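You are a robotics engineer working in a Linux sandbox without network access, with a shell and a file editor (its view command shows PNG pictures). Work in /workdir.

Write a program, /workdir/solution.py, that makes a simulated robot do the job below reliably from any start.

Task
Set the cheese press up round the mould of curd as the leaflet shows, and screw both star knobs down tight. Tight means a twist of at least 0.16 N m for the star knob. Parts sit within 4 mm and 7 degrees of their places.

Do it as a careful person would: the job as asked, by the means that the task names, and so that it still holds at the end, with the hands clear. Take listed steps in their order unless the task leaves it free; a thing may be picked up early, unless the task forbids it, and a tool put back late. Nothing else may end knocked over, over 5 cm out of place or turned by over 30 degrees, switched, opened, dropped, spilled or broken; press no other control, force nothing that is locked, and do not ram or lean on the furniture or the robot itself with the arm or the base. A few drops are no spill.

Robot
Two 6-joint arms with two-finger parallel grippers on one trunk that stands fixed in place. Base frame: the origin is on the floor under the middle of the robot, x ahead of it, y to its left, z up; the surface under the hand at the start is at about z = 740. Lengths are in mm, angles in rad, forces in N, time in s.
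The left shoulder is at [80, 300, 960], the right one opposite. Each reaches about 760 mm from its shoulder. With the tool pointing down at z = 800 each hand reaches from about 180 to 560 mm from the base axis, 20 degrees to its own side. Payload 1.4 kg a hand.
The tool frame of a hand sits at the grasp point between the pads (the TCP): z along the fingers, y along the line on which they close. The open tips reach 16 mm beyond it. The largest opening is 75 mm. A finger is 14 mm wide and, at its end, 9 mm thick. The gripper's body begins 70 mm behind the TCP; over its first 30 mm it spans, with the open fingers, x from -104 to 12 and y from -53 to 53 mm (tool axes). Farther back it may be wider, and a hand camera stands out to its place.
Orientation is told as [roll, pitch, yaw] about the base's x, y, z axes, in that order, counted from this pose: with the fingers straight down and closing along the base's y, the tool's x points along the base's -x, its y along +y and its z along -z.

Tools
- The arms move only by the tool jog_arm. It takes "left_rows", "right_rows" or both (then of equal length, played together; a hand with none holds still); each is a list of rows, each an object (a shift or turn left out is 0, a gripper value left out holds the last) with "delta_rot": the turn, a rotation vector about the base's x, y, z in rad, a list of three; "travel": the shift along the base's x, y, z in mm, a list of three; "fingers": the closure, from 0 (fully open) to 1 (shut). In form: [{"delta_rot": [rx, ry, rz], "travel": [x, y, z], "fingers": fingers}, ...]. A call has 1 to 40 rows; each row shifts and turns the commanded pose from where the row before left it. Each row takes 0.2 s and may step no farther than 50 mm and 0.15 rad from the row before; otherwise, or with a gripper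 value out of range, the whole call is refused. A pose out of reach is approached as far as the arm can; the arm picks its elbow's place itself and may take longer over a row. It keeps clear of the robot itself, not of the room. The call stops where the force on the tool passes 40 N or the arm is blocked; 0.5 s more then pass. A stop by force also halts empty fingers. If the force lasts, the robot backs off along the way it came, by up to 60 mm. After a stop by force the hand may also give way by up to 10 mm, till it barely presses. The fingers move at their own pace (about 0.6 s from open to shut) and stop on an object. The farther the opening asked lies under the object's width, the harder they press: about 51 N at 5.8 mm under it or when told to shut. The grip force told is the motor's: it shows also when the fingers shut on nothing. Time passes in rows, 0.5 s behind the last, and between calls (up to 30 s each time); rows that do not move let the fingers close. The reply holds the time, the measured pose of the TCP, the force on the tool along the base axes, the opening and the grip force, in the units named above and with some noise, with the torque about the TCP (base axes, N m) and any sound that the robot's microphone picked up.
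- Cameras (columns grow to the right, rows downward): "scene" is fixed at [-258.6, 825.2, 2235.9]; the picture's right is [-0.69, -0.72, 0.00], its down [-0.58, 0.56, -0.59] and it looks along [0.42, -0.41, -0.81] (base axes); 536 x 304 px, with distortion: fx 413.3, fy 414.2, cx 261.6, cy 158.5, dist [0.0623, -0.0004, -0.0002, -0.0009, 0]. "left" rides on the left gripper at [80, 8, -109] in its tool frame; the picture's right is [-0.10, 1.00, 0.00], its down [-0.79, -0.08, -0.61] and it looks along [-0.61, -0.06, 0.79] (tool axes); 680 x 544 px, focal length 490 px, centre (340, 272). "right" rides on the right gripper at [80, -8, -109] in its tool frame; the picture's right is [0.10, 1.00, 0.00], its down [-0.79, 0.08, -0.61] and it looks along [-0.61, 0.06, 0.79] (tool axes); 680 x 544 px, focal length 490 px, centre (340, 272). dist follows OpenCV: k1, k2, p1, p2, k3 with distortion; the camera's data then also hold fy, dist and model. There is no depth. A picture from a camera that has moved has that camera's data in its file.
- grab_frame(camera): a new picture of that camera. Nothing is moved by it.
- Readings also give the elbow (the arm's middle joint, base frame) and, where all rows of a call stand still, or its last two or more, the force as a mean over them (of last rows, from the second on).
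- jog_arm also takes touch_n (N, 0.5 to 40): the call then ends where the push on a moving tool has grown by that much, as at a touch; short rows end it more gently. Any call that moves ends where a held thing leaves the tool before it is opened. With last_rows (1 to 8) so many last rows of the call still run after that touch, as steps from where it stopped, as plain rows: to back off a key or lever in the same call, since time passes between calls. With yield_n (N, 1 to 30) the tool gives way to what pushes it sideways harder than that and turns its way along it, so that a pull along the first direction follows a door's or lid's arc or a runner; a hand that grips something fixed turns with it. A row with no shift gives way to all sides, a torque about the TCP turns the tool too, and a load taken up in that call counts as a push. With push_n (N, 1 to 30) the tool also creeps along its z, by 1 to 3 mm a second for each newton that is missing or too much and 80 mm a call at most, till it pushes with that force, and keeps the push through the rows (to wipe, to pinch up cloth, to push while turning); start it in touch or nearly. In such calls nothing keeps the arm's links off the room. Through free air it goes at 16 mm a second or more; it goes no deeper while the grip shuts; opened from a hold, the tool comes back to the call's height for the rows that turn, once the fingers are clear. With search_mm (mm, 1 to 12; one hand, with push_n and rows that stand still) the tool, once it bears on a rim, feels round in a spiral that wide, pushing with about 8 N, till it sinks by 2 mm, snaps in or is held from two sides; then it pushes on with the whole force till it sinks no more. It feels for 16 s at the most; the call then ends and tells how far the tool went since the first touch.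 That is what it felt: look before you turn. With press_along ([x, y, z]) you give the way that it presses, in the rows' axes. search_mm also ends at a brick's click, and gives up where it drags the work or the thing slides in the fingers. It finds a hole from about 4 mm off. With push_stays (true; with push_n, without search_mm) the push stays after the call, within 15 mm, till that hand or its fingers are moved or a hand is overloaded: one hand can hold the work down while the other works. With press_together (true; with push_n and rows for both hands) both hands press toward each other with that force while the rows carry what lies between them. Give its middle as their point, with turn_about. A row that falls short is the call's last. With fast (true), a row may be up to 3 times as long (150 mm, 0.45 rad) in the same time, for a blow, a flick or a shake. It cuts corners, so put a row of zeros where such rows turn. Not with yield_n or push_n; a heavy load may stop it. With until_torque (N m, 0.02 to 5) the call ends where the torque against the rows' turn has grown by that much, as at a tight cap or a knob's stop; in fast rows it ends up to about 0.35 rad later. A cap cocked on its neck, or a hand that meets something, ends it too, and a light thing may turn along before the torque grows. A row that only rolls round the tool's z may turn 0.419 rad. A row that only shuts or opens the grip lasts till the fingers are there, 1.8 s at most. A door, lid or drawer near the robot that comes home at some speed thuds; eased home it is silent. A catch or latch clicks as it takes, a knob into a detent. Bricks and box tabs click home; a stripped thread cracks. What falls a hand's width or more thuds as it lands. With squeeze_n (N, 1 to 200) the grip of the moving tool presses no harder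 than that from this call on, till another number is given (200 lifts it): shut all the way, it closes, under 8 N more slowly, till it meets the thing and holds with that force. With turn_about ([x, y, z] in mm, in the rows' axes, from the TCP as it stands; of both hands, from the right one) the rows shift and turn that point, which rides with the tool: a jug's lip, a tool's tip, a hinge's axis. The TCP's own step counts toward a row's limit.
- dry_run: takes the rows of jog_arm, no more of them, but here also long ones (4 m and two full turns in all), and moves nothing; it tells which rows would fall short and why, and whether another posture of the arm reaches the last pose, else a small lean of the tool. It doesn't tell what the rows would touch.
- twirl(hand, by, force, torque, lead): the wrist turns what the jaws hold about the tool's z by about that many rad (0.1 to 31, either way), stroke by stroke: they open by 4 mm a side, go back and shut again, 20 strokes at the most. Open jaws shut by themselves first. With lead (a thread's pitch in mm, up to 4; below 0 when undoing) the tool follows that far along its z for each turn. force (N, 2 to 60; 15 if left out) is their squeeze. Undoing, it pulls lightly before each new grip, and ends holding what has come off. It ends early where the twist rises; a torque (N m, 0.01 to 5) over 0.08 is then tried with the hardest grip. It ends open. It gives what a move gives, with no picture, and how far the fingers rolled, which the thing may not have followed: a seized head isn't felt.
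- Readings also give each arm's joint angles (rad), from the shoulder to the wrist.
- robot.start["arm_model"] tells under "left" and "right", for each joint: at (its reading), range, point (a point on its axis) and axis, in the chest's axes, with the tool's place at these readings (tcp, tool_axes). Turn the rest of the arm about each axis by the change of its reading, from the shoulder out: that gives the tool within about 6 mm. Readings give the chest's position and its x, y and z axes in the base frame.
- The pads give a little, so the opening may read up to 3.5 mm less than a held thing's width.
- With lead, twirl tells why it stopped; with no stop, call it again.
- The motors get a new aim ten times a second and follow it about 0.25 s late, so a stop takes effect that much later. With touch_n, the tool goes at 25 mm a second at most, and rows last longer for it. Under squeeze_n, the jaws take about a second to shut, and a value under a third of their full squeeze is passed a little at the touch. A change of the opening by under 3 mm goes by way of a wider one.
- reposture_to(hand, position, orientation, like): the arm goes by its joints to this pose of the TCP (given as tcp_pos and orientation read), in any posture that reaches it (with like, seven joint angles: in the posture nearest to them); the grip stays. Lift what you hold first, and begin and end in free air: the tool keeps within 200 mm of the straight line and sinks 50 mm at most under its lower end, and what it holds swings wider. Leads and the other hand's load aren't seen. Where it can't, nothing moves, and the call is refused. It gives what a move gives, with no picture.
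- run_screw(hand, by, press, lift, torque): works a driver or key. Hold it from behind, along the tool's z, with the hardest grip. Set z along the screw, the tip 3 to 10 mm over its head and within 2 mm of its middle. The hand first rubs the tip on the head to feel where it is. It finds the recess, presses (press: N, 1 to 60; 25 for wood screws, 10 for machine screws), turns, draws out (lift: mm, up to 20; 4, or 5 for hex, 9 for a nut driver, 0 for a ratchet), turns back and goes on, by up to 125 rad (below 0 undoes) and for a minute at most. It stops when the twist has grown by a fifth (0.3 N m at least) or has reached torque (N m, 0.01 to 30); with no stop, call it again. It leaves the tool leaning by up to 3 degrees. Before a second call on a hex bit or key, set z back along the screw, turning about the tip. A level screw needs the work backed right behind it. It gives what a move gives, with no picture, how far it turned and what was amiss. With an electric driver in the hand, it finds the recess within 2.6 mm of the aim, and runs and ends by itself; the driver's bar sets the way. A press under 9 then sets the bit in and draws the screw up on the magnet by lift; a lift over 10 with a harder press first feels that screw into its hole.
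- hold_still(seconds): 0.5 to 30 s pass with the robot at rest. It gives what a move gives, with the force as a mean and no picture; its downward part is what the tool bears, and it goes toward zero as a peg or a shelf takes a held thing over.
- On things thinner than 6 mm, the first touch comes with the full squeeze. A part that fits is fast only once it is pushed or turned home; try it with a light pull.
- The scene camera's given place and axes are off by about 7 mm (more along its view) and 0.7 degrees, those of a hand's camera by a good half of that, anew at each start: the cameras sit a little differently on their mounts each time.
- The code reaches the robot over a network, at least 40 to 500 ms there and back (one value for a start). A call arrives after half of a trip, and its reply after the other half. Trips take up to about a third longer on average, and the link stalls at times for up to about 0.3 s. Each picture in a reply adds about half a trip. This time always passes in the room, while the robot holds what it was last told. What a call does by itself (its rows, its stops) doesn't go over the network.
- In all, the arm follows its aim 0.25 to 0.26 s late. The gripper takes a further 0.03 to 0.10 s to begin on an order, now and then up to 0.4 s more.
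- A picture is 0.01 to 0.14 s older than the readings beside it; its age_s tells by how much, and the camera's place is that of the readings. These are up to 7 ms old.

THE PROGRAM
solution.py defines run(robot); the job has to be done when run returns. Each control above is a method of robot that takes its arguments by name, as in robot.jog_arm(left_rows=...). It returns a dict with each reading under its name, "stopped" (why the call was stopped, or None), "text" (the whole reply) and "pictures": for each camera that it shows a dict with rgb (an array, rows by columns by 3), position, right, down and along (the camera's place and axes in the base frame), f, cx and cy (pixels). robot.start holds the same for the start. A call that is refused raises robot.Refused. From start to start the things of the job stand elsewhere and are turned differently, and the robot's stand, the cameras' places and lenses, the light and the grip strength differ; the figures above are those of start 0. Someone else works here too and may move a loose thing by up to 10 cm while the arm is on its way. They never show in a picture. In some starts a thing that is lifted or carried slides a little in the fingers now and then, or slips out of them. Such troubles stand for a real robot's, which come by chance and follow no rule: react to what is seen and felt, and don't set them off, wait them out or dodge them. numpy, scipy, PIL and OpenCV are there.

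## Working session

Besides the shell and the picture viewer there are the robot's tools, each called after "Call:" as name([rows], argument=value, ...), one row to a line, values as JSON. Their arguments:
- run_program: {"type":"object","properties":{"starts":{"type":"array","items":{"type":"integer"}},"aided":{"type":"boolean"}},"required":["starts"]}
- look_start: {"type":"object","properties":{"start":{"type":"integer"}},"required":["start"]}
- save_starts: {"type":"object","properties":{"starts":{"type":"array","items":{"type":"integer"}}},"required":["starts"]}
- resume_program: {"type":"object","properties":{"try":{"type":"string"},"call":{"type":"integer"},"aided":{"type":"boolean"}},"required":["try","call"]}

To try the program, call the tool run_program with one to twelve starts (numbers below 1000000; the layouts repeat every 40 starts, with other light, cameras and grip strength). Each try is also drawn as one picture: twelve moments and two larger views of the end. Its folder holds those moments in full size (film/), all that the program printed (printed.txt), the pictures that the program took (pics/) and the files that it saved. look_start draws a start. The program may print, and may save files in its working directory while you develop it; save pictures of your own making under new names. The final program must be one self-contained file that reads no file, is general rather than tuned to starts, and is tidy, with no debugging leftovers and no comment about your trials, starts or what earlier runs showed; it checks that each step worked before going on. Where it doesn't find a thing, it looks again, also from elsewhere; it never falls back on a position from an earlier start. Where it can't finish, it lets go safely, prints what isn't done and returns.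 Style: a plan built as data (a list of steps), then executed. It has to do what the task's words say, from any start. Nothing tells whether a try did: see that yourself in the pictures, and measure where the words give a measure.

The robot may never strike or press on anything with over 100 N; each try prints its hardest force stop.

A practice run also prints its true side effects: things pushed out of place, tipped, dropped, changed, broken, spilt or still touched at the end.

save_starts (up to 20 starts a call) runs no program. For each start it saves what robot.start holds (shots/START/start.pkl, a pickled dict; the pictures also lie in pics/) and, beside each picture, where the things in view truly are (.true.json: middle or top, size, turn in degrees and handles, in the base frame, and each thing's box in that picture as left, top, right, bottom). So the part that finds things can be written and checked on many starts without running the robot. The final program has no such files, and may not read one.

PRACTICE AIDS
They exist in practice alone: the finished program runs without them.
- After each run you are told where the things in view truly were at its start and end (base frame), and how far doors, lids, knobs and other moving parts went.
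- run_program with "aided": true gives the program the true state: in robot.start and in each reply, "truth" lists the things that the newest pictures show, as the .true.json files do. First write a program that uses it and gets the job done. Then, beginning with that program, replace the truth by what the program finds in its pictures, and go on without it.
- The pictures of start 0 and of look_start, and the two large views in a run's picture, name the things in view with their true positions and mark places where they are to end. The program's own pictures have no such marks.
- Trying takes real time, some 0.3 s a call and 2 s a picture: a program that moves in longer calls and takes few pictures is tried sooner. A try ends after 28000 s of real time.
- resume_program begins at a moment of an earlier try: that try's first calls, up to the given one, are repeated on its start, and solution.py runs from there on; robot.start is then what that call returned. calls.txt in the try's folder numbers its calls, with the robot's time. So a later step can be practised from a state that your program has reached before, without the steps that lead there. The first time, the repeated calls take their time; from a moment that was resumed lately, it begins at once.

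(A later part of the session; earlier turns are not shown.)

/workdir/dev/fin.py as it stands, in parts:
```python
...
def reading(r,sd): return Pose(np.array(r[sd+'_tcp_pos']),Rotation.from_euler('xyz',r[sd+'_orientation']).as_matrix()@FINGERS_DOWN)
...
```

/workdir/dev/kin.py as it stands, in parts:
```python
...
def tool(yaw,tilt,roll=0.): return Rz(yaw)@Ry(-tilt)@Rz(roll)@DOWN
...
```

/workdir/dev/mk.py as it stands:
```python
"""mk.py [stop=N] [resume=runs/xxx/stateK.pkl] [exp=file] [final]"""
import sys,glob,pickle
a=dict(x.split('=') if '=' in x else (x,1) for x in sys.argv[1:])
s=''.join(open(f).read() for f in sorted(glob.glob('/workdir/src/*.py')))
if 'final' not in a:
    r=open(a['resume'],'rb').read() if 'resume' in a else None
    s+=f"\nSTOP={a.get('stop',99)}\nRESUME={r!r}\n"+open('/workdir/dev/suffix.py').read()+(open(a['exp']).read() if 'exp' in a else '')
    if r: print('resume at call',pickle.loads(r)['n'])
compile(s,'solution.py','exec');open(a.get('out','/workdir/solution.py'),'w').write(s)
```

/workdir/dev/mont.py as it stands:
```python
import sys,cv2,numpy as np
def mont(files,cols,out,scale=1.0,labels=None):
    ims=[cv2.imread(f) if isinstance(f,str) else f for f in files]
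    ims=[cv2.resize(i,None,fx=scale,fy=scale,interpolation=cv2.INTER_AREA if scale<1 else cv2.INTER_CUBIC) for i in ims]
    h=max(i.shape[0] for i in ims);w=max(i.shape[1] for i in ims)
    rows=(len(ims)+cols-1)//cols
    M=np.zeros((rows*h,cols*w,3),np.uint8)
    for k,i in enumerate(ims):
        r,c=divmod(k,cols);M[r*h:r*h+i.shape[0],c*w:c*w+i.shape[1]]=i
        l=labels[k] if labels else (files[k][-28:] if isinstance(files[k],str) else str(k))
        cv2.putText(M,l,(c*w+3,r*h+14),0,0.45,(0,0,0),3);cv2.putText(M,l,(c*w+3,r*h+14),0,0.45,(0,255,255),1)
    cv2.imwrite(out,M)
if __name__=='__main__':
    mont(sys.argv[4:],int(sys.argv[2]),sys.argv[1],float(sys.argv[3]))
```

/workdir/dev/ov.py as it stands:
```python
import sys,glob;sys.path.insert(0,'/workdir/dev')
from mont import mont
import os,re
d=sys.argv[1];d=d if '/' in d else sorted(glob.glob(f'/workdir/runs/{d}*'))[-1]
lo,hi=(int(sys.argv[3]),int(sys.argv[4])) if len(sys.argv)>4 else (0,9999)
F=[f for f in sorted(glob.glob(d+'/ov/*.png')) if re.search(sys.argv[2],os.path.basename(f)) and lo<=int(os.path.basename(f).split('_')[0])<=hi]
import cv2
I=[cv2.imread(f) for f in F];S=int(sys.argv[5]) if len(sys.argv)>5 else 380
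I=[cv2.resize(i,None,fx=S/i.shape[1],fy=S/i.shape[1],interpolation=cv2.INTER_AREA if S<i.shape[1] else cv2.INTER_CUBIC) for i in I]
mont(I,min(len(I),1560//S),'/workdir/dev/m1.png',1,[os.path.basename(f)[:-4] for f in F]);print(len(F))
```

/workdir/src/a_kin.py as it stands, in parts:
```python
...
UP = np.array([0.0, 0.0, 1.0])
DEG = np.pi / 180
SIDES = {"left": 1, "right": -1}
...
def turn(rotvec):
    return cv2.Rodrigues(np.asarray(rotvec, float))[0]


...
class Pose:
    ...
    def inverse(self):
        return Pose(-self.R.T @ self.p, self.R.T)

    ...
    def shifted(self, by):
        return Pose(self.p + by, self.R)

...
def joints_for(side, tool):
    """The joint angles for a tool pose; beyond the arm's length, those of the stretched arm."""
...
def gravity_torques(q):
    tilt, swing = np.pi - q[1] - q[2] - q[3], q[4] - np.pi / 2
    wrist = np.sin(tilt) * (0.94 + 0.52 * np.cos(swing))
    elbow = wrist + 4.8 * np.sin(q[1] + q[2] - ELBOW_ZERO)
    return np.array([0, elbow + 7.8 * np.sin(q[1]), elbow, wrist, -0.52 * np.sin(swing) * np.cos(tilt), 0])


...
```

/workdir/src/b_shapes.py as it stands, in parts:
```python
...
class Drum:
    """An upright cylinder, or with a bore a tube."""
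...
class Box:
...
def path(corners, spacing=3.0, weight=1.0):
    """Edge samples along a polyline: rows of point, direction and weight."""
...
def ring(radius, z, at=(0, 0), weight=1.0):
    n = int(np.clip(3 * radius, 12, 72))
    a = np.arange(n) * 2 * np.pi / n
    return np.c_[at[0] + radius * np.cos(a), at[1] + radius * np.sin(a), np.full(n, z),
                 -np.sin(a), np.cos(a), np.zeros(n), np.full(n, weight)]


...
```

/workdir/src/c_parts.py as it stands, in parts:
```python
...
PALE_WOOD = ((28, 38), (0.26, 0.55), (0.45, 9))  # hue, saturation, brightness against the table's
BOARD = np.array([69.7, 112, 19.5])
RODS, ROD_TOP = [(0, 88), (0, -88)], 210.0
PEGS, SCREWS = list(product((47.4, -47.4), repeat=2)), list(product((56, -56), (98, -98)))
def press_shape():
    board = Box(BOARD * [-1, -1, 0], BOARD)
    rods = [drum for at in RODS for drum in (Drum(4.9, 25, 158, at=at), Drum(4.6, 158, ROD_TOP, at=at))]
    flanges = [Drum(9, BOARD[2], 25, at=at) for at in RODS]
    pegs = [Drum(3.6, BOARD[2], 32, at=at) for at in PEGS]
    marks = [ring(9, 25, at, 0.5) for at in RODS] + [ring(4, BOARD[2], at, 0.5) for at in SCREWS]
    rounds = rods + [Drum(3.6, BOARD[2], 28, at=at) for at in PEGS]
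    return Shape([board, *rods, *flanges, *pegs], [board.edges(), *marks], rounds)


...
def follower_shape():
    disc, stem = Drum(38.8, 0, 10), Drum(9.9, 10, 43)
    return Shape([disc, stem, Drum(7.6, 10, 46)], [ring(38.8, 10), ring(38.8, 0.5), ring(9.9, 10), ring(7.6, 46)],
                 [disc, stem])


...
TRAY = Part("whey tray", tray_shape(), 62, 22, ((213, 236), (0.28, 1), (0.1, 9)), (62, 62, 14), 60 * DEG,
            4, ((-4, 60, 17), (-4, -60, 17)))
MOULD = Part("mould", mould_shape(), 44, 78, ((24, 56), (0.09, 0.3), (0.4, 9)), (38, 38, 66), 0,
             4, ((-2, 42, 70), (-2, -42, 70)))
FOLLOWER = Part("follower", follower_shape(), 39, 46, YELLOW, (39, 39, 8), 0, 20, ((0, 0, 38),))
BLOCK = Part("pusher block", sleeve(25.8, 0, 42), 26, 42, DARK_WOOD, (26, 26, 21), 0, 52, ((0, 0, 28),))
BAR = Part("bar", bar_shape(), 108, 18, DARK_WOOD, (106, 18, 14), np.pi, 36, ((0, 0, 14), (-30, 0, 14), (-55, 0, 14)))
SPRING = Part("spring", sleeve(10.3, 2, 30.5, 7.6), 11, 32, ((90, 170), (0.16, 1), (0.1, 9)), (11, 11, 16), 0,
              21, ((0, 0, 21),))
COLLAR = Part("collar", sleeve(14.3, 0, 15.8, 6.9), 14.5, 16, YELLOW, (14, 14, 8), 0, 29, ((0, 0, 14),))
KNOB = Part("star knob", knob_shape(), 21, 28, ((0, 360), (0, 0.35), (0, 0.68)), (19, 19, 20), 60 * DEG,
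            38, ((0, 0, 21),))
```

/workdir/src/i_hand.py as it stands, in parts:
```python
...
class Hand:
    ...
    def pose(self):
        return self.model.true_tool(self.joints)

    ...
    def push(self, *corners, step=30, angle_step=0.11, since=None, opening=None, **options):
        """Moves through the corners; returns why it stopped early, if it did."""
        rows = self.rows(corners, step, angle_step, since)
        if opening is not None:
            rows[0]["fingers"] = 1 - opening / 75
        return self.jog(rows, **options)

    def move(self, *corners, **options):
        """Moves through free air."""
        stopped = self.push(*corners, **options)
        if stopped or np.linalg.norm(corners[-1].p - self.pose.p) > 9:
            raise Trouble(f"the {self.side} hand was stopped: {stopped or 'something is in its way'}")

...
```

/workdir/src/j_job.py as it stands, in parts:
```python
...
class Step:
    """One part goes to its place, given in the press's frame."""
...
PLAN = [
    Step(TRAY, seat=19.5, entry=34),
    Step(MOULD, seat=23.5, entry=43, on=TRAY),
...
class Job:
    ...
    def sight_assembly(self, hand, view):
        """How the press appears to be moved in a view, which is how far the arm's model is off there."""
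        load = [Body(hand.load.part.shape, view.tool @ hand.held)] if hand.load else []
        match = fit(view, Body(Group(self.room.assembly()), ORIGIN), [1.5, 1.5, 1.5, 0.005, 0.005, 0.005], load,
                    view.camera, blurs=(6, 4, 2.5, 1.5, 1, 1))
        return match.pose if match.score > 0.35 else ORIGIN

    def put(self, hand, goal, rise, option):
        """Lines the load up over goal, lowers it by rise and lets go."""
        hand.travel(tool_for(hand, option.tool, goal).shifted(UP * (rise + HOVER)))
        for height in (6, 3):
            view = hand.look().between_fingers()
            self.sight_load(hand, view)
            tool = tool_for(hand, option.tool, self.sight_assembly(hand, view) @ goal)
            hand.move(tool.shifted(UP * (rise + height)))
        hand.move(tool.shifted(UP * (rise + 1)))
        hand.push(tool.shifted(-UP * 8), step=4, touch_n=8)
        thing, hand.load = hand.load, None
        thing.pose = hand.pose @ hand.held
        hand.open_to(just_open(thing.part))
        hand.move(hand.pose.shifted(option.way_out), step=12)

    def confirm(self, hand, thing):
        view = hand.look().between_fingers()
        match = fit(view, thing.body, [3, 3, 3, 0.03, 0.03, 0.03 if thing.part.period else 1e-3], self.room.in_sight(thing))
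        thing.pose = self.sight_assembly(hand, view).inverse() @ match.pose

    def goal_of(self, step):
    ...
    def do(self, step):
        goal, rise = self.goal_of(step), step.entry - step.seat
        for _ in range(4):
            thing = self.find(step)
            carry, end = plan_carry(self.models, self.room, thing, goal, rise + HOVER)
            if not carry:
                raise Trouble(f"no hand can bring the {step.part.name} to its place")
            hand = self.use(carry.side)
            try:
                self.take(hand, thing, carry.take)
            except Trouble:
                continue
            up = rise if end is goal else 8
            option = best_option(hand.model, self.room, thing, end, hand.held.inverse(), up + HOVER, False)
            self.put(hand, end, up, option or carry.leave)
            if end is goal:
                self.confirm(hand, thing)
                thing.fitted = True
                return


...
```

```bash
cd /workdir; sed -n '/STATE 0/,$p' runs/010_start17/lines.txt | cut -c1-190 | head -150; python dev/ov.py 010 'match|load|assem' 0 999 310
```

```text
[41] STATE 0
[42]   mv l 1 [306. 232. 900.] err [2.7 2.1 1. ] [ 0.  -0.2 -0.2] F [-1.5, 1.0, -1.3] w 74.9  
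[43]  scan 4s tray(346,228)~3
[43] plan whey tray [346.4 228.2 738.1] y32.3 l0.1 left tilt 15 cost 1.8 yaw -28>-80 direct 10s
[44]   mv l 1 [301. 184. 810.] err [-3.7 -3.9  0.2] [-0.3  0.2  0.2] F [4.6, -1.6, -1.0] w 74.9  
[45]   open l 28 -> 28.1 0.1 
[46]  match whey tray [346.8 226.7 739.1] y32.3 l0.1 shift [ 0.4 -1.5  0.9] 0.79 0.97
[47]   mv l 2 [313. 177. 763.] err [ 0.6  0.5 -0.3] [ 0.2  0.3 -0.3] F [-0.4, 0.9, 0.8] w 28.1  
[48]  match whey tray [347.3 227.4 739.3] y32.6 l0.1 shift [0.5 0.7 0.2] 0.74 0.92
[49]   open l 0 -> 3.3 50.6 
[50]   mv l 1 [316. 176. 789.] err [-2.9  2.6 -2.7] [ 0.1  0.7 -0. ] F [0.1, -0.5, -4.8] w 3.3  
[51]  load shift [ 0.5 -0.1  0.1] turn [0.  0.1 0.2] 0.73
[51] put [454.2  45.7 759.5] y0.2 l0.0 cost 1.8 yaw -90 out [-0.1 13.2 48.2]
[52]   mv l 3 [394.  50. 809.] err [-1.4  1.   0.1] [-0.2  0.2 -0. ] F [-2.1, 2.8, -1.8] w 3.3  
[53]  load shift [ 0.4 -0.1 -0.5] turn [ 0.2  0.2 -0.1] 0.70
[53]  assembly [-0.7  0.2  0.2] 0.71 n45
[54]   mv l 1 [393.  49. 803.] err [ 1.7 -1.1  1.2] [-0.3  0.  -0.1] F [-0.9, 0.5, -0.3] w 3.3  
[55]  load shift [ 0.1  0.  -0.1] turn [-0.   0.  -0.1] 0.72
[55]  assembly [-0.8  0.   0.2] 0.76 n42
[56]   mv l 1 [393.  49. 800.] err [ 0.6 -0.1  0.7] [ 0.1 -0.1 -0.2] F [0.0, 1.3, -0.3] w 3.3  
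[57]   mv l 1 [393.  49. 798.] err [-0.3 -0.2 -1.4] [0.2 0.1 0.3] F [0.1, 0.0, -0.6] w 3.3  
[58]   mv l 1 [393.  49. 774.] err [-0.2 -1.2  9.6] [-0.   0.1  0.2] F [2.1, -0.7, -0.1] w 3.3 stopped in row 6 (left hand): the force on the tool changed by as much as w 
[59]   open l 14 -> 14.6 0.1 
[60]   mv l 1 [394.  60. 832.] err [-0.6 -0.  -4.5] [0.2 0.1 0.2] F [0.5, 0.4, -0.8] w 14.6  
[61]  assembly [-0.4 -0.1  0.4] 0.68 n138
[61] confirm whey tray left [-1.1 -1.  21.1] y-29.7 l0.1 seen [ 0.4  0.4 19.9] y-29.8 l0.2
[61] STATE 1
[62]   mv l 3 [475. 309. 911.] err [ 1.8 -0.8  4. ] [ 0.2 -0.4 -0.2] F [-4.3, 0.1, -1.7] w 14.6  
[63]   open l 75 -> 75.1 0.0 
[64]  scan 3s moul(508,316)~3
[64] plan mould [508.3 315.7 737.7] y0.0 l0.1 left tilt 25 cost 0.2 yaw 0>-60 direct 7s
[65]   mv l 1 [482. 274. 859.] err [-0.5  0.3 -3.3] [-0.   0.8 -0.1] F [1.1, 0.2, 0.2] w 75.1  
[66]   open l 28 -> 27.9 0.0 
[67]  match mould [508.4 314.7 738.3] y0.1 l0.2 shift [ 0.1 -1.   0.6] 0.82 0.55
[68]   mv l 2 [503. 273. 814.] err [-3.1  0.8  1.7] [-0.  -0.   0.1] F [-2.1, 0.3, 0.8] w 27.9  
[69]   mv l 1 [503. 273. 814.] err [1.  0.3 0.8] [-0.  -0.2  0.1] F [-1.6, -0.8, 0.3] w 27.9  
[70]   mv l 1 [503. 273. 814.] err [0.8 0.6 0.2] [ 0.1  0.  -0.1] F [3.4, -0.7, -1.2] w 27.9  
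[71]  match mould [507.9 314.9 738.2] y0.2 l0.3 shift [-0.5  0.2 -0.1] 0.81 0.48
[72]   mv l 1 [503. 273. 814.] err [ 1.5 -1.3  0.2] [ 0.1  0.  -0.4] F [0.2, -0.2, 0.9] w 27.9  
[73]   mv l 1 [503. 273. 814.] err [ 1.2 -0.7 -0.7] [ 0.1 -0.1 -0.1] F [0.3, 1.1, 0.2] w 27.9  
[74]   mv l 1 [503. 273. 814.] err [-1.3 -0.4 -1.9] [ 0.1  0.2 -0.1] F [0.6, 0.2, 0.1] w 27.9  
[75]   open l 0 -> 4.6 49.8 
[76]   mv l 1 [501. 272. 839.] err [-11.9  -0.5 -13.4] [-0.5  2.9 -0.2] F [0.6, -0.5, -4.9] w 4.6  
[77]  load shift [ 4.3 -0.6 -2.2] turn [-0.4  0.1 -0.3] 0.79
[77] put [454.5  46.2 763.5] y0.2 l0.0 cost 0.2 yaw -70 out [-7.1 19.9 45.3]
[78]   mv l 3 [414.  35. 869.] err [2.5 6.3 4.4] [-1.3  1.3  0.6] F [-2.3, 1.5, -1.3] w 4.6  
[79]  load shift [ 0.3 -0.2  0. ] turn [ 0.1  0.1 -0.1] 0.71
[79]  assembly [0.2 0.  1. ] 0.86 n114
[80]   mv l 1 [415.  35. 864.] err [-0.1  1.3  1. ] [-0.5  0.1 -0.3] F [-1.4, 0.7, -1.9] w 4.6  
[81]  load shift [ 0. -0. -0.] turn [ 0. -0. -0.] 0.70
[81]  assembly [-0.5 -0.6  1.2] 0.86 n117
[82]   mv l 1 [414.  34. 861.] err [-0.8 -0.  -0.8] [ 0.2  0.1 -0.2] F [-0.7, 1.1, -3.6] w 4.6  
[83]   mv l 1 [414.  34. 859.] err [-0.1 -0.7 -0.7] [ 0.2  0.1 -0.2] F [-0.3, 0.5, -3.2] w 4.6  
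[84]   mv l 1 [414.  34. 830.] err [-1.5 -0.9 10. ] [ 0.   0.4 -0. ] F [5.1, -2.0, 0.3] w 4.6 stopped in row 8 (left hand): the force on the tool changed by as much as w 
[85]   open l 14 -> 13.7 0.1 
[86]   mv l 1 [406.  53. 886.] err [ 1.5  0.7 -6.2] [0.1 0.  0. ] F [0.4, -1.0, -1.1] w 13.7  
[87]  assembly [-0.1 -0.3  0.7] 0.44 n361
[87] confirm mould left [-2.2 -1.4 26.4] y-70.0 l0.4 seen [-1.   0.6 25.7] y-70.0 l0.4
[87] STATE 2
[88]   mv l 2 [558. 346. 916.] err [ 1.  -2.2  5.6] [ 0.4 -0.9 -0.6] F [-2.8, -0.2, -1.1] w 13.7  
[89]   open l 75 -> 75.0 0.0 
[90]  scan 4s foll(635,362)~3
[90] plan follower [635.3 362.3 738.4] y-0.0 l0.0 left tilt 35 cost 0.2 yaw 10>-30 direct 1s
[91]   mv l 1 [602. 356. 823.] err [3.6 1.7 5.5] [-0.  -0.2 -0.3] F [-2.0, 0.2, 1.1] w 75.0  
[92]   open l 44 -> 43.7 0.1 
[93]  match follower [634.1 362.2 737.7] y-0.0 l0.0 shift [-1.3 -0.  -0.7] 0.58 0.96
[94]   mv l 2 [629. 361. 781.] err [-2.5 -0.5 -4.4] [-0.1  0.4  0.2] F [-1.7, -0.4, 0.0] w 43.7  
[95]   mv l 1 [629. 361. 781.] err [-0.5 -1.  -2.3] [-0.2 -0.   0.1] F [0.3, 0.0, -0.4] w 43.7  
[96]   mv l 1 [629. 361. 781.] err [-0.7 -0.  -2.1] [-0.2  0.1  0.1] F [-0.7, -0.3, -1.3] w 43.7  
[97]   mv l 1 [629. 361. 781.] err [-0.8  0.1 -1.2] [ 0.1  0.2 -0.3] F [2.8, -0.1, -0.8] w 43.7  
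[98]  match follower [635.1 362.2 738.1] y-0.0 l0.1 shift [ 1.1 -0.   0.4] 0.65 0.90
[99]   mv l 1 [630. 361. 781.] err [-0.2  1.   1.3] [-0.   0.   0.1] F [-0.3, -0.9, -1.7] w 43.7  
[100]   mv l 1 [630. 361. 781.] err [-0.2  0.3  1.3] [-0.   0.   0.1] F [1.3, -0.4, -0.1] w 43.7  
[101]   mv l 1 [630. 361. 781.] err [-0.1 -0.3  1.1] [-0.   0.   0.1] F [-1.4, 0.0, 0.1] w 43.7  
[102]   open l 0 -> 22.3 50.4 
[103]   mv l 1 [631. 362. 810.] err [-6.4 -0.4 -9.5] [-0.1  1.2  0.1] F [2.6, 0.0, -2.0] w 22.3  
[104]  load shift [-0.1  0.3  0.4] turn [-0.2  0.1  0.1] 0.68
[104] put [453.2  46.4 814.5] y0.2 l0.0 cost 0.0 yaw -30 out [-25.   14.6  40.8]
[105]   mv l 3 [449.  48. 899.] err [3.8 0.6 9.5] [-0.4 -0.5 -0.4] F [0.3, -1.1, -0.2] w 22.7  
[105] TROUBLE the left hand was stopped: something is in its way
[105] Traceback (most recent call last):
  File "solution.py", line 1618, in run
    else: real_run(TAP)
          ~~~~~~~~^^^^^
  File "solution.py", line 1492, in run
    job.do(step)
    ~~~~~~^^^^^^
  File "solution.py", line 1529, in <lambda>
    new = lambda *a, **k: f(old, *a, **k)
                          ~^^^^^^^^^^^^^^
  File "solution.py", line 1606, in _
    return old(s, step)
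  File "solution.py", line 1480, in do
    self.put(hand, end, up, option or carry.leave)
    ~~~~~~~~^^^^^^^^^^^^^^^^^^^^^^^^^^^^^^^^^^^^^^
  File "solution.py", line 1529, in <lambda>
    new = lambda *a, **k: f(old, *a, **k)
                          ~^^^^^^^^^^^^^^
  File "solution.py", line 1561, in _
    say('put', ps(goal), f'cost {o.cost:.1f} yaw {heading(o.tool.R[:,1])/DEG-90:.0f} out', o.way_out); return old(s, hand, goal, rise, o)
                                                                                                              ~~~^^^^^^^^^^^^^^^^^^^^^^^^
  File "solution.py", line 1441, in put
    hand.travel(tool_for(hand, option.tool, goal).shifted(UP * (rise + HOVER)))
    ~~~~~~~~~~~^^^^^^^^^^^^^^^^^^^^^^^^^^^^^^^^^^^^^^^^^^^^^^^^^^^^^^^^^^^^^^^^
  File "solution.py", line 1247, in travel
    self.move(*corners, step=25 if self.load else 38)
    ~~~~~~~~~^^^^^^^^^^^^^^^^^^^^^^^^^^^^^^^^^^^^^^^^
  File "solution.py", line 1229, in move
    raise Trouble(f"the {self.side} hand was stopped: {stopped or 'something is in its way'}")
<run_path>.Trouble: the left hand was stopped: something is in its way

19
```

View /workdir/dev/m1.png

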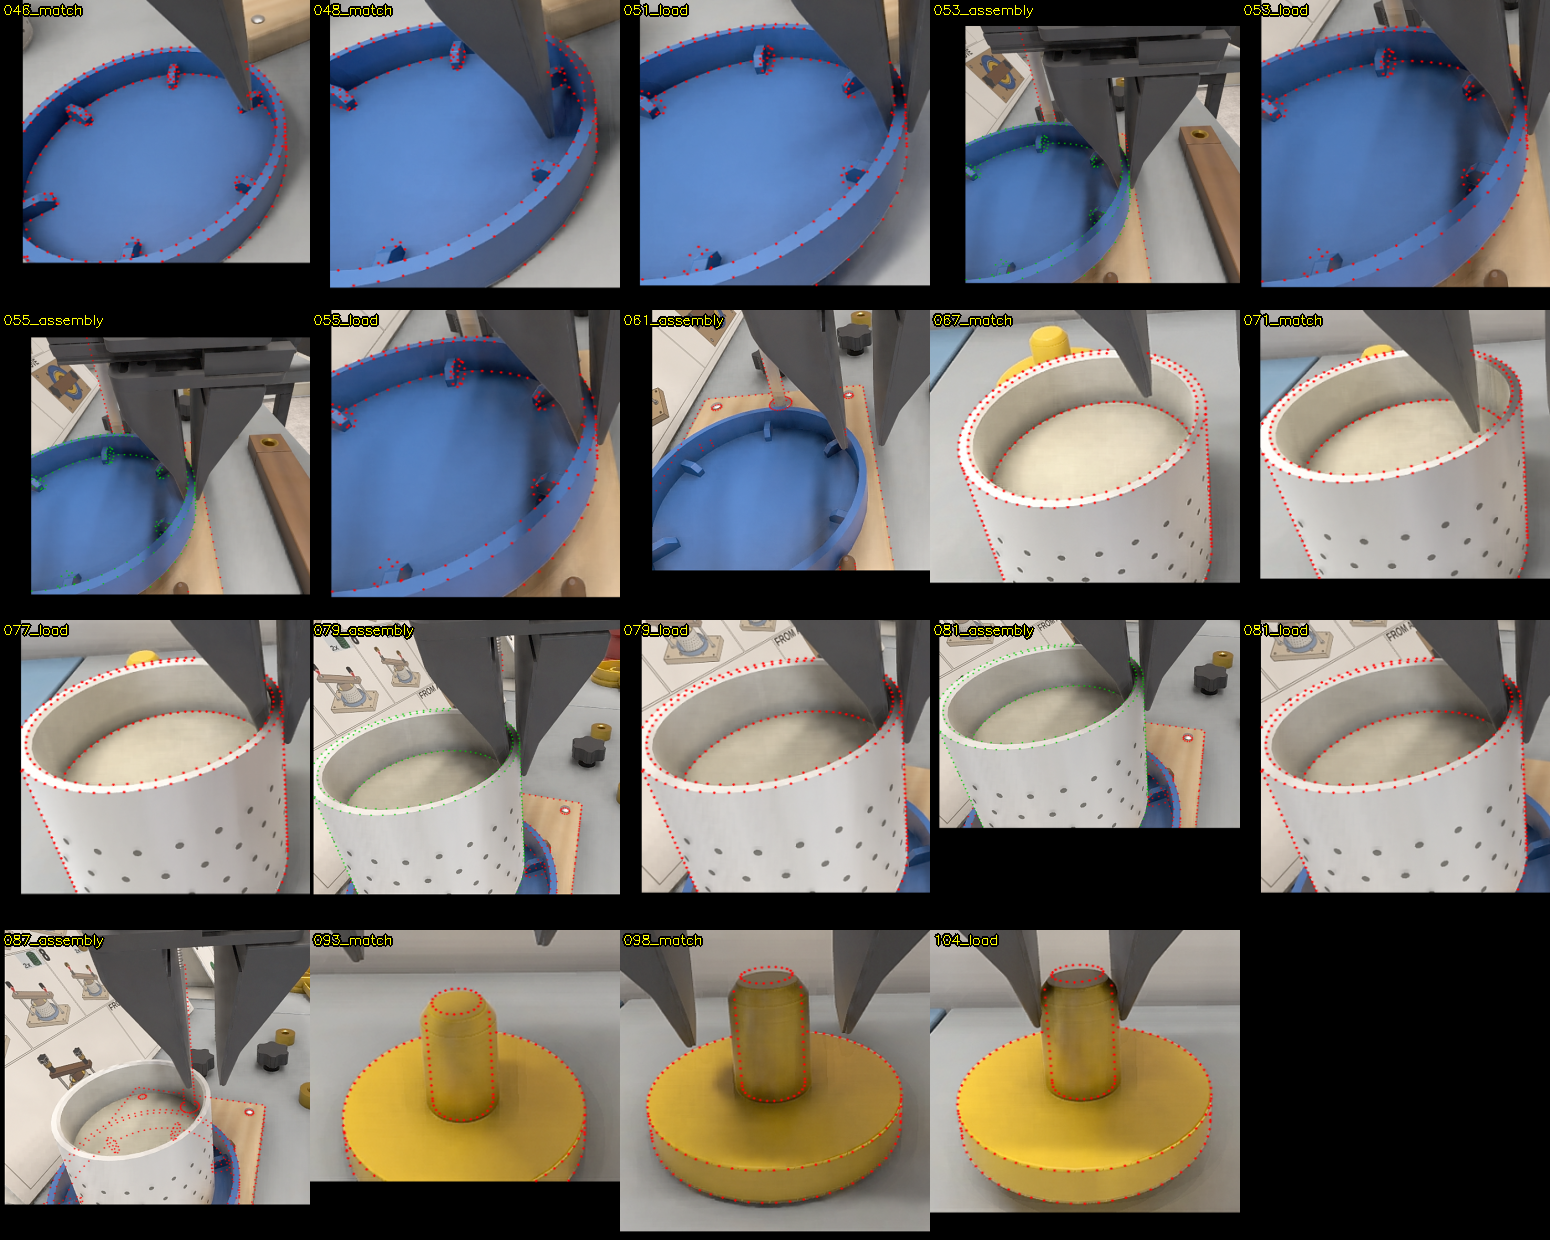

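```bash
cd /workdir; cat > dev/w6.py <<'E'
from rp import *
import matplotlib
E
python -c "import matplotlib" 2>&1 | tail -1; cat > dev/w6.py <<'E'
from rp import *
def lags(path):
    L=pickle.load(open(path,'rb'));out=[]
    if L[0][0]=='start': st=L[0][2];E=[(k[:-5],e[1][k],e[2]) for e in L[1:] if e[0]=='jog_arm' for k in e[1] if k.endswith('_rows')]
    else: st=pickle.load(open(f'shots/{path.split("start")[1].split("/")[0]}/start.pkl','rb'));E=[(e[1],e[2],e[4]) for e in L if e[0]=='jog']
    aim={s:reading(st,s) for s in SIDES};dead=set()
    for sd,rows,r in E:
        Q=[joints_for(sd,aim[sd])]
        for row in rows:
            aim[sd]=Pose(aim[sd].p+row.get('travel',0),turn(row.get('delta_rot',[0,0,0]))@aim[sd].R);Q.append(joints_for(sd,aim[sd]))
        if r['stopped']: dead.add(sd)
        if sd not in dead: out.append((sd,np.array(Q),joints_for(sd,reading(r,sd)),r[sd+'_gripper_width']))
    return out
if __name__=='__main__':
  for p in ('runs/010_start17','runs/007_start17','runs/007_start23','runs/006_start1','runs/006_start3'):
    O=lags(p+'/log.pkl')
    for sd in SIDES:
        s=f'{p[5:]} {sd:5}'
        for j in range(6):
            pos=[];neg=[]
            for d,Q,q,w in O:
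                if d!=sd or w<8 and '010' in p: continue
                x=Q[:,j];far=np.flatnonzero(np.abs(x-x[-1])>.04)
                if len(far) and (np.diff(x[far[-1]:])*np.sign(x[-1]-x[far[-1]])>-1e-4).all(): (pos if x[-1]>x[far[-1]] else neg).append((q[j]-x[-1])*1e3)
            s+=f' | {np.mean(pos):5.1f}~{np.std(pos):.1f} {np.mean(neg):5.1f}~{np.std(neg):.1f}'
        print(s)
E
python dev/w6.py 2>&1 | grep -v Warn
```

```text
ModuleNotFoundError: No module named 'matplotlib'
010_start17 left  |   1.4~2.4  -0.1~3.9 |  -7.1~6.3   8.8~2.4 |  -5.5~5.4  -0.2~12.3 |   1.0~6.1   3.1~7.4 |  -2.0~2.3   3.8~1.0 |  -1.7~2.6   4.3~2.8
010_start17 right |  -4.7~1.8  -2.6~3.7 |  -0.8~5.5   5.2~4.9 |  -3.0~4.3  -0.5~6.3 |  -3.6~2.8   1.6~2.6 |  -4.9~2.0   0.7~1.4 |  -4.9~2.5  -2.3~6.5
007_start17 left  |   1.3~3.9   0.6~4.1 |  -5.3~3.9   4.5~3.8 |  -4.9~3.4   1.3~6.6 |  -1.3~6.0   5.1~3.1 |  -0.5~1.9   5.0~0.4 |  -0.0~4.3   4.3~0.5
007_start17 right |  -1.7~4.0   4.9~2.3 | -10.0~10.0   2.5~5.6 |  -1.2~6.1   8.6~7.1 |  -3.5~4.6   7.9~10.1 |  -2.3~0.7   2.2~1.8 |  -2.6~3.6   1.5~3.1
007_start23 left  |   0.5~1.6   3.5~2.9 |  -3.7~2.3   1.5~3.3 |  -3.0~2.9   3.9~3.6 |  -0.6~3.6   1.3~3.0 |  -0.4~2.9   2.1~0.4 |  -0.4~1.9   6.1~0.6
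007_start23 right |  -1.2~2.0  -0.7~2.6 |  -7.6~3.4   1.0~3.2 |  -0.2~2.9   8.6~2.8 |  -2.5~2.8   3.6~2.6 |  -0.3~2.7  -1.3~3.1 |  -2.8~2.8   0.1~2.3
006_start1 left  |  -2.7~2.3   2.7~2.4 |  -2.5~3.5   5.3~3.1 |  -6.8~3.5   0.1~6.3 |   2.7~4.8   6.4~4.6 |  -3.2~2.5   4.1~3.1 |  -2.8~3.8   4.3~2.3
006_start1 right |  -4.0~4.0   0.1~3.3 | -14.4~4.2  -3.4~4.4 |   6.1~7.1  18.2~7.0 |  -8.5~5.2   0.5~6.5 |  -4.8~1.8   1.5~2.0 |  -4.6~3.3   0.0~3.7
006_start3 left  |  -4.3~4.5   0.4~3.2 |   4.6~14.0   9.7~7.0 | -58.4~24.9 -59.5~30.0 |  43.8~30.0  60.9~17.6 |  -3.8~3.7   3.1~2.4 |  -6.3~5.5   0.4~3.2
006_start3 right |  -3.9~4.4   0.6~3.8 | -10.1~4.7  -3.4~3.7 |   5.4~5.2  14.0~7.7 |  -5.0~5.7  -0.0~3.8 |  -5.9~3.6   3.4~2.0 |  -4.6~3.9   1.1~3.8
```

```bash
cd /workdir; cat > dev/w7.py <<'E'
from w6 import *
D=[]
for p in ('runs/010_start17','runs/007_start17','runs/007_start23','runs/006_start1'):
    O=lags(p+'/log.pkl')
    for sd in SIDES: D.append([(Q,q) for d,Q,q,w in O if d==sd and not(w<8 and '010' in p)])
def errs(x,j,per=False):
    R=[]
    for seq in D:
        s=0;prev=None;r=[]
        for Q,q in seq:
            for a,b in zip(Q,Q[1:]):
                B=abs(x[0]+x[1]*abs(gravity_torques(b)[j]))*1e-3;s=np.clip(s+b[j]-a[j],-B,B)
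            e=q[j]-Q[-1,j]+s-x[2]*1e-3*gravity_torques(q)[j]
            if prev is not None and Q[:,2].min()>.72: r.append((e-prev)*1e3)
            prev=e
        R.append(r)
    return R if per else np.concatenate(R)
for j in range(6):
    o=least_squares(errs,[2,.1,0],args=(j,),loss='soft_l1',f_scale=3)
    print(j,o.x,'before',errs([0,0,0],j).std().round(1),'after',errs(o.x,j).std().round(1),[np.std(r).round(1).item() for r in errs(o.x,j,True)])
E
python dev/w7.py 2>&1 | grep -v Warn
```

```text
0 [1.03 0.1  0.  ] before 4.1 after 4.0 [6.1, 4.7, 5.4, 5.9, 3.2, 2.9, 3.1, 2.1]
1 [ 0.45  0.52 -0.32] before 8.5 after 6.0 [7.4, 8.0, 5.4, 13.7, 3.5, 3.1, 4.1, 3.5]
2 [ 5.45 -0.23 -3.48] before 9.4 after 7.3 [12.8, 8.3, 8.0, 9.5, 4.5, 3.5, 6.6, 6.1]
3 [2.12 0.81 0.29] before 7.3 after 6.3 [8.6, 4.7, 5.7, 10.1, 6.4, 2.6, 6.0, 5.6]
4 [1.71 2.93 4.27] before 3.9 after 3.1 [2.2, 2.2, 3.3, 3.0, 3.4, 4.3, 3.0, 2.6]
5 [2.43 0.1  0.  ] before 5.3 after 4.6 [7.1, 7.1, 5.7, 5.1, 3.1, 4.0, 4.0, 3.3]
```

```bash
cd /workdir; python - <<'E'
p='src/c_parts.py';s=open(p).read()
s=s.replace("BOARD = np.array([69.7, 112, 19.5])","BOARD = np.array([69.7, 112, 21.8])").replace("[(0, 88), (0, -88)], 210.0","[(0, 88), (0, -88)], 212.0")
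s=s.replace("Box(BOARD * [-1, -1, 0], BOARD)","Box(BOARD * [-1, -1, 0.1], BOARD)")
s=s.replace("(Drum(4.9, 25, 158, at=at), Drum(4.6, 158, ROD_TOP, at=at))","(Drum(4.9, 27, 160, at=at), Drum(4.6, 160, ROD_TOP, at=at))")
s=s.replace("Drum(9, BOARD[2], 25, at=at)","Drum(9, BOARD[2], 27, at=at)").replace("Drum(3.6, BOARD[2], 32, at=at)","Drum(3.6, BOARD[2], 34, at=at)").replace("ring(9, 25, at, 0.5)","ring(9, 27, at, 0.5)").replace("Drum(3.6, BOARD[2], 28, at=at)","Drum(3.6, BOARD[2], 30, at=at)")
s=s.replace("Drum(38.8, 0, 10), Drum(9.9, 10, 43)","Drum(38.8, 0, 10), Drum(11.2, 10, 40)").replace("ring(9.9, 10), ring(7.6, 46)","ring(11.2, 10), ring(7.6, 45.6)").replace("Drum(7.6, 10, 46)","Drum(7.6, 10, 45.6)")
s=s.replace("(39, 39, 8), 0, 20, ((0, 0, 38),))","(39, 39, 8), 0, 22.5, ((0, 0, 35),))")
open(p,'w').write(s)
p='src/i_hand.py';s=open(p).read()
s=s.replace('''        if stopped or np.linalg.norm(corners[-1].p - self.pose.p) > 9:
''','''        if not stopped and np.linalg.norm(corners[-1].p - self.pose.p) > 7:
            stopped = self.push(corners[-1], touch_n=12)
        if stopped or np.linalg.norm(corners[-1].p - self.pose.p) > 9:
''')
open(p,'w').write(s)
p='src/j_job.py';s=open(p).read()
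old=s[s.index("    Step(TRAY, seat"):s.index("]\nPARTS")]
s=s.replace(old,'''    Step(TRAY, seat=22, entry=36),
    Step(MOULD, seat=27, entry=45, on=TRAY),
    Step(FOLLOWER, seat=78, entry=105, on=MOULD),
    Step(BLOCK, seat=102, entry=124, on=FOLLOWER),
    Step(BAR, seat=144, entry=ROD_TOP, yaw=90 * DEG),
    *[Step(SPRING, seat=162, entry=ROD_TOP, at=at) for at in RODS],
    *[Step(COLLAR, seat=194, entry=ROD_TOP, at=at) for at in RODS],
    *[Step(KNOB, seat=207, entry=ROD_TOP, at=at) for at in RODS],
''')
s=s.replace("hand.push(tool.shifted(-UP * 8), step=4, touch_n=8)","hand.push(tool.shifted(-UP * 16), step=4, touch_n=8)")
s=s.replace('''        thing.pose = self.sight_assembly(hand, view).inverse() @ match.pose
''','''        thing.fitted = True
        thing.pose = self.sight_assembly(hand, view).inverse() @ match.pose
''')
open(p,'w').write(s)
E
python - <<'E'
import pickle
st=pickle.load(open('/workdir/runs/010_start17/state2.pkl','rb'))
for sd,(q,e,g) in st['hands'].items(): e[14]+=2.2
for n,p,d,f in st['things']: p[0][2]+=2.0 if f else 1.5
pickle.dump(st,open('/workdir/dev/st.pkl','wb'))
E
python dev/mk.py stop=5 resume=dev/st.pkl
```

```text
resume at call 87
```

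Call:
resume_program(try="010_start17", call=87)

```text
start 17: the program ran to its end; ended at 392 s after 72 calls; force stops 0; side effects: none; picture: runs/011_start17/film.png
truly, at the start (base frame, mm): whey tray middle [346.0, 228.0, 751.0], turned -88.0 degrees; curd mould middle [508.0, 314.0, 779.0], turned -157.0 degrees; press follower middle [635.0, 360.0, 763.0], turned 142.0 degrees; pusher block middle [355.0, 404.0, 761.0], turned 41.0 degrees; pressure bar middle [309.0, 32.0, 749.0], turned -95.0 degrees; press spring middle [309.0, -180.0, 756.0], turned -12.0 degrees; brass collar middle [368.0, -249.0, 748.0], turned -36.0 degrees; press spring middle [463.0, -232.0, 756.0], turned -160.0 degrees; brass collar middle [335.0, -109.0, 748.0], turned -5.0 degrees; star knob middle [473.0, -135.0, 754.0], turned 70.0 degrees; star knob middle [383.0, -171.0, 754.0], turned -144.0 degrees; press leaflet middle [642.0, -142.0, 873.0], turned -90.0 degrees; separator leaflet middle [597.0, -630.0, 873.0], turned -90.0 degrees; linen tray middle [288.0, 702.0, 758.0], turned -90.0 degrees
truly, at the end (base frame, mm): whey tray middle [455.0, 45.0, 773.0], turned -148.0 degrees; curd mould middle [455.0, 44.0, 806.0], turned 136.0 degrees; press follower middle [455.0, 43.0, 842.0], turned 103.0 degrees; pusher block middle [455.0, 44.0, 852.0], turned -6.0 degrees; pressure bar middle [453.0, 46.0, 882.0], turned -90.0 degrees; press spring middle [309.0, -180.0, 756.0], turned -12.0 degrees; brass collar middle [368.0, -249.0, 748.0], turned -36.0 degrees; press spring middle [463.0, -232.0, 756.0], turned -160.0 degrees; brass collar middle [335.0, -109.0, 748.0], turned -5.0 degrees; star knob middle [473.0, -135.0, 754.0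], turned 70.0 degrees; star knob middle [383.0, -171.0, 754.0], turned -144.0 degrees; cream spout middle [327.0, -520.0, 757.0], turned 100.0 degrees; press leaflet middle [642.0, -142.0, 873.0], turned -90.0 degrees; tap block middle [393.0, -655.0, 754.0], turned 90.0 degrees; separator leaflet middle [597.0, -630.0, 873.0], turned -90.0 degrees
calls 159 cpu 40 troubles []
```

```bash
cd /workdir; cat runs/011_start17/lines.txt | cut -c1-170 | head -90; python dev/ov.py 011 'match|load|assem' 0 999 310
```

```text
[87] STATE 2
[88]   mv l 2 [558. 346. 918.] err [ 1.7 -3.7  2.1] [ 0.4 -1.  -0.3] F [-4.4, -0.8, -1.4] w 14.0  
[89]   open l 75 -> 74.8 0.0 
[90]  scan 3s foll(635,362)~3
[90] plan follower [635.4 362.  740. ] y-0.0 l0.0 left tilt 35 cost 0.3 yaw 10>-30 direct 2s
[91]   mv l 1 [602. 356. 821.] err [4.  1.1 2.7] [-0.1 -0.3 -0.4] F [-6.8, -1.4, 0.9] w 74.8  
[92]   open l 46.5 -> 46.9 0.1 
[93]  match follower [634.7 362.6 739.7] y-0.0 l0.0 shift [-0.8  0.7 -0.3] 0.70 0.96
[94]   mv l 2 [630. 362. 780.] err [-3.9 -0.7 -2.9] [ 0.   0.6 -0. ] F [-2.4, -0.2, 1.7] w 46.9  
[95]   mv l 1 [630. 362. 780.] err [ 1.2 -0.7  0.2] [-0.1 -0.1  0.1] F [-3.4, -0.5, 1.4] w 46.9  
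[96]   mv l 1 [630. 362. 780.] err [ 0.8  0.3 -1.2] [-0.1 -0.3  0.1] F [0.7, -0.4, 1.0] w 46.9  
[97]   mv l 1 [630. 362. 780.] err [-2.3  0.2 -3.3] [-0.   0.3  0.1] F [0.7, -0.2, -0.8] w 46.9  
[98]  match follower [635.2 362.3 740. ] y-0.0 l0.1 shift [ 0.5 -0.4  0.3] 0.67 0.90
[99]   mv l 1 [630. 361. 780.] err [-0.7  0.2  0.1] [0.  0.2 0. ] F [1.0, -0.5, -0.4] w 46.9  
[100]   open l 0 -> 22.0 50.0 
[101]   mv l 1 [629. 362. 807.] err [-2.7 -0.8 -6.4] [-0.1  0.7  0.1] F [1.8, -0.1, -2.2] w 22.0  
[102]  load shift [ 1.1  1.  -1. ] turn [-0.2  0.5  0.1] 0.74
[102] put [453.2  46.4 818. ] y0.2 l0.0 cost 0.1 yaw -30 out [-24.7  14.5  41. ]
[103]   mv l 3 [448.  49. 896.] err [-0.3  1.8  6.7] [-0.3 -0.7 -0. ] F [0.9, 0.2, -1.5] w 22.0  
[104]  load shift [ 0.  -0.  -0.2] turn [ 0.3 -0.  -0.2] 0.75
[104]  assembly [ 1.2  0.2 -0. ] 0.62 n206
[105]   mv l 1 [449.  49. 890.] err [-0.6  1.8 -0.5] [-0.   0.3  0. ] F [-1.2, 0.4, -0.7] w 22.0  
[106]  load shift [ 0.1 -0.  -0.2] turn [ 0.   0.1 -0. ] 0.78
[106]  assembly [ 1.2  0.4 -0.5] 0.58 n242
[107]   mv l 1 [450.  49. 887.] err [ 1.6 -0.6  0.5] [-0.2  0.1  0. ] F [2.1, -1.8, 1.3] w 22.3  
[108]   mv l 1 [450.  49. 885.] err [ 0.5 -0.5  0.2] [ 0.2  0.  -0. ] F [1.1, 0.4, -0.1] w 22.3  
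[109]   mv l 1 [450.  49. 841.] err [ 1.4 -1.6 20.1] [-0.2 -0.3 -0.1] F [-1.4, 1.5, 1.5] w 22.3 stopped in row 11 (left hand): the force on the tool changed by as much as
[110]   open l 32.5 -> 32.4 0.1 
[111]   mv l 1 [428.  61. 902.] err [ 3.1 -1.1 -2.9] [-0.  -0.2 -0. ] F [1.4, -0.7, 0.8] w 32.4  
[112]  assembly [ 0.1 -1.  -0.1] 0.56 n431
[112] confirm follower left [ 1.5 -0.7 81.6] y-40.1 l0.4 seen [ 1.2 -0.4 81.9] y-40.1 l0.5
[112] STATE 3
[113]   mv l 2 [332. 391. 879.] err [-1.9 -0.9 -1.9] [ 0.1 -0.1 -0.1] F [-0.9, -0.6, -0.2] w 32.4  
[114]   open l 75 -> 74.3 0.0 
[115]  scan 2s bloc(353,405)~2
[115] plan pusher block [353.4 405.1 740.4] y-0.0 l0.0 left tilt 25 cost 0.4 yaw 20>-30 direct 5s
[116]   mv l 1 [330. 396. 820.] err [-0.1 -0.5  1.5] [-0.3  0.3 -0.3] F [1.2, 1.0, 1.6] w 74.3  
[117]  match pusher block [354.2 404.  740.2] y-0.0 l0.0 shift [ 0.8 -1.1 -0.2] 0.91 0.96
[118]   mv l 2 [351. 403. 774.] err [0.5 2.2 2.2] [ 0.4 -0.3  0.2] F [-3.0, 0.1, 1.0] w 74.3  
[119]   mv l 1 [351. 403. 774.] err [0.1 1.4 1. ] [-0.  -0.2  0.2] F [0.1, -0.7, 0.9] w 74.3  
[120]   mv l 1 [351. 403. 774.] err [ 0.5  1.  -0. ] [ 0.  -0.3  0.2] F [0.0, 1.4, 0.7] w 74.3  
[121]  match pusher block [353.6 403.9 740.8] y-0.0 l0.1 shift [-0.6 -0.   0.7] 0.76 0.94
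[122]   mv l 1 [350. 403. 775.] err [-1.7 -0.7 -1.1] [-0.2  0.5 -0.2] F [1.1, 0.0, -0.8] w 74.3  
[123]   mv l 1 [350. 403. 775.] err [ 0.4 -0.1 -0.8] [-0.  -0.1 -0.2] F [1.0, 0.8, -0.3] w 74.3  
[124]   open l 0 -> 50.5 49.6 
[125]   mv l 1 [349. 401. 801.] err [-0.5 -1.3 -1. ] [-0.3  0.3  0. ] F [0.1, 0.1, -1.0] w 49.3  
[126]  load shift [0. 0. 0.] turn [0. 0. 0.] 0.22
[126] put [455.4  45.3 842. ] y0.2 l0.0 cost 0.4 yaw -30 out [-18.1  10.5  45.4]
[127]   mv l 2 [450.  47. 909.] err [-0.1 -0.1  2.2] [-0.5 -0.9  0. ] F [4.9, -2.7, -0.2] w 49.3  
[128]  load shift [0. 0. 0.] turn [0. 0. 0.] 0.30
[128]  assembly [ 1.3 -0.1 -0.7] 0.50 n290
[129]   mv l 1 [451.  47. 902.] err [-0.4  0.5 -0.5] [0.2 0.1 0.1] F [-0.6, 0.6, -0.3] w 49.3  
[130]  load shift [0. 0. 0.] turn [0. 0. 0.] 0.29
[130]  assembly [ 1.2  0.1 -1.1] 0.50 n298
[131]   mv l 1 [451.  47. 899.] err [-0.   0.3  1.6] [0.2 0.1 0.1] F [1.1, 0.1, 0.1] w 49.3  
[132]   mv l 1 [451.  47. 897.] err [-0.7 -0.5 -1.8] [ 0.1  0.1 -0.4] F [0.2, 0.3, 1.1] w 49.3  
[133]   mv l 1 [451.  47. 858.] err [ 2.2 -1.1 30.3] [-0.4 -0.4 -0.3] F [-1.1, 0.9, 0.6] w 49.3 stopped in row 7 (left hand): the force on the tool changed by as much as 
[134]   open l 62 -> 62.3 0.1 
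[135]   mv l 1 [436.  57. 933.] err [ 0.1  1.4 -5.2] [0.2 0.2 0.1] F [1.1, -1.1, 0.7] w 62.3  
[136]  assembly [ 0.9 -0.2 -0.8] 0.40 n479
[136] confirm pusher block left [  4.7  -1.7 115.2] y-50.3 l0.6 seen [  2.1  -1.7 115.3] y-50.5 l0.9
[136] STATE 4
[137]   mv l 1 [264.  71. 942.] err [1.7 2.8 1.1] [ 0.1 -0.   0.1] F [1.2, -1.2, 0.7] w 62.3  
[138]   open l 75 -> 75.1 0.2 
[139]  scan 5s knob(474,-136)~4 knob(385,-172)~4 coll(337,-111)~3 bar(311,31)~3
[139] plan bar [310.6  31.  742.1] y85.4 l0.0 left tilt 15 cost 2.0 yaw -95>-90 direct 2s
[140]   mv l 1 [316. 101. 811.] err [-0.3 -3.7  3.3] [-0.2 -0.  -0. ] F [0.1, -0.2, 1.8] w 75.1  
[141]   open l 60 -> 60.2 0.0 
[142]  match bar [309.4  31.1 742.7] y85.5 l0.0 shift [-1.2  0.1  0.6] 0.94 0.87
[143]   mv l 2 [314.  89. 763.] err [0.3 0.3 0.1] [-0.3 -0.  -0.3] F [0.2, 0.1, 0.6] w 60.2  
[144]  match bar [308.5  30.2 742.3] y85.3 l0.0 shift [-0.9 -0.9 -0.4] 0.93 0.88
[145]   mv l 1 [313.  88. 763.] err [-0.6  0.8 -0.8] [0.2 0.1 0.3] F [-1.1, 2.3, -0.6] w 60.2  
[146]   mv l 1 [313.  88. 763.] err [-0.4  0.8 -0.6] [ 0.2  0.  -0.1] F [0.5, -0.7, -0.1] w 60.2  
[147]   open l 0 -> 34.9 49.7 
[148]   mv l 1 [313.  88. 789.] err [-4.8  3.9 -4.1] [ 0.7  0.8 -0.1] F [0.4, 0.0, -2.7] w 34.9  
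[149]  load shift [ 0.  -0.1  0.3] turn [ 0.1  0.3 -0.4] 0.88
[149] put [454.2  45.7 884. ] y90.2 l0.0 cost 1.2 yaw -90 out [-0.1 13.1 48.3]
[150]   mv l 2 [454. 104. 984.] err [ 1.3 -3.1  2.6] [ 0.  -0.4  0.1] F [-7.9, 3.3, -4.7] w 34.9  
[151]  load shift [ 0.  -0.   0.1] turn [0. 0. 0.] 0.91
[151]  assembly [ 1.3  0.1 -0.2] 0.57 n210
[152]   mv l 1 [455. 104. 978.] err [ 0.8  0.6 -3.7] [0.2 0.4 0.3] F [4.0, -2.3, 0.8] w 34.9  
[153]  load shift [ 0.1 -0.   0.1] turn [-0.   0.1  0. ] 0.89
[153]  assembly [ 1.  -0.9 -0. ] 0.49 n232
[154]   mv l 1 [455. 103. 975.] err [0.6 0.5 0.4] [ 0.2  0.2 -0.1] F [2.7, -0.9, 0.4] w 34.9  
[155]   mv l 1 [455. 103. 973.] err [-0.3  0.4  0.5] [-0.2 -0.5  0. ] F [2.6, -0.8, 0.5] w 34.9  
[156]   mv l 1 [455. 103. 888.] err [-1.  -0.1 28.6] [ 0.1  0.  -0.2] F [0.4, 0.5, -1.2] w 34.9 stopped in row 16 (left hand): the force on the tool changed by as much as
[157]   open l 46 -> 46.0 0.1 
[158]   mv l 1 [457. 114. 966.] err [-1.3 -0.6 -1.6] [0.1 0.  0.2] F [-0.3, 0.0, -0.5] w 46.0  
[159]  assembly [ 0.9 -0.8 -0.1] 0.39 n665
[159] confirm bar left [  0.2  -1.2 156.6] y89.9 l0.1 seen [ -1.6  -0.4 156.1] y90.0 l0.2
24
```

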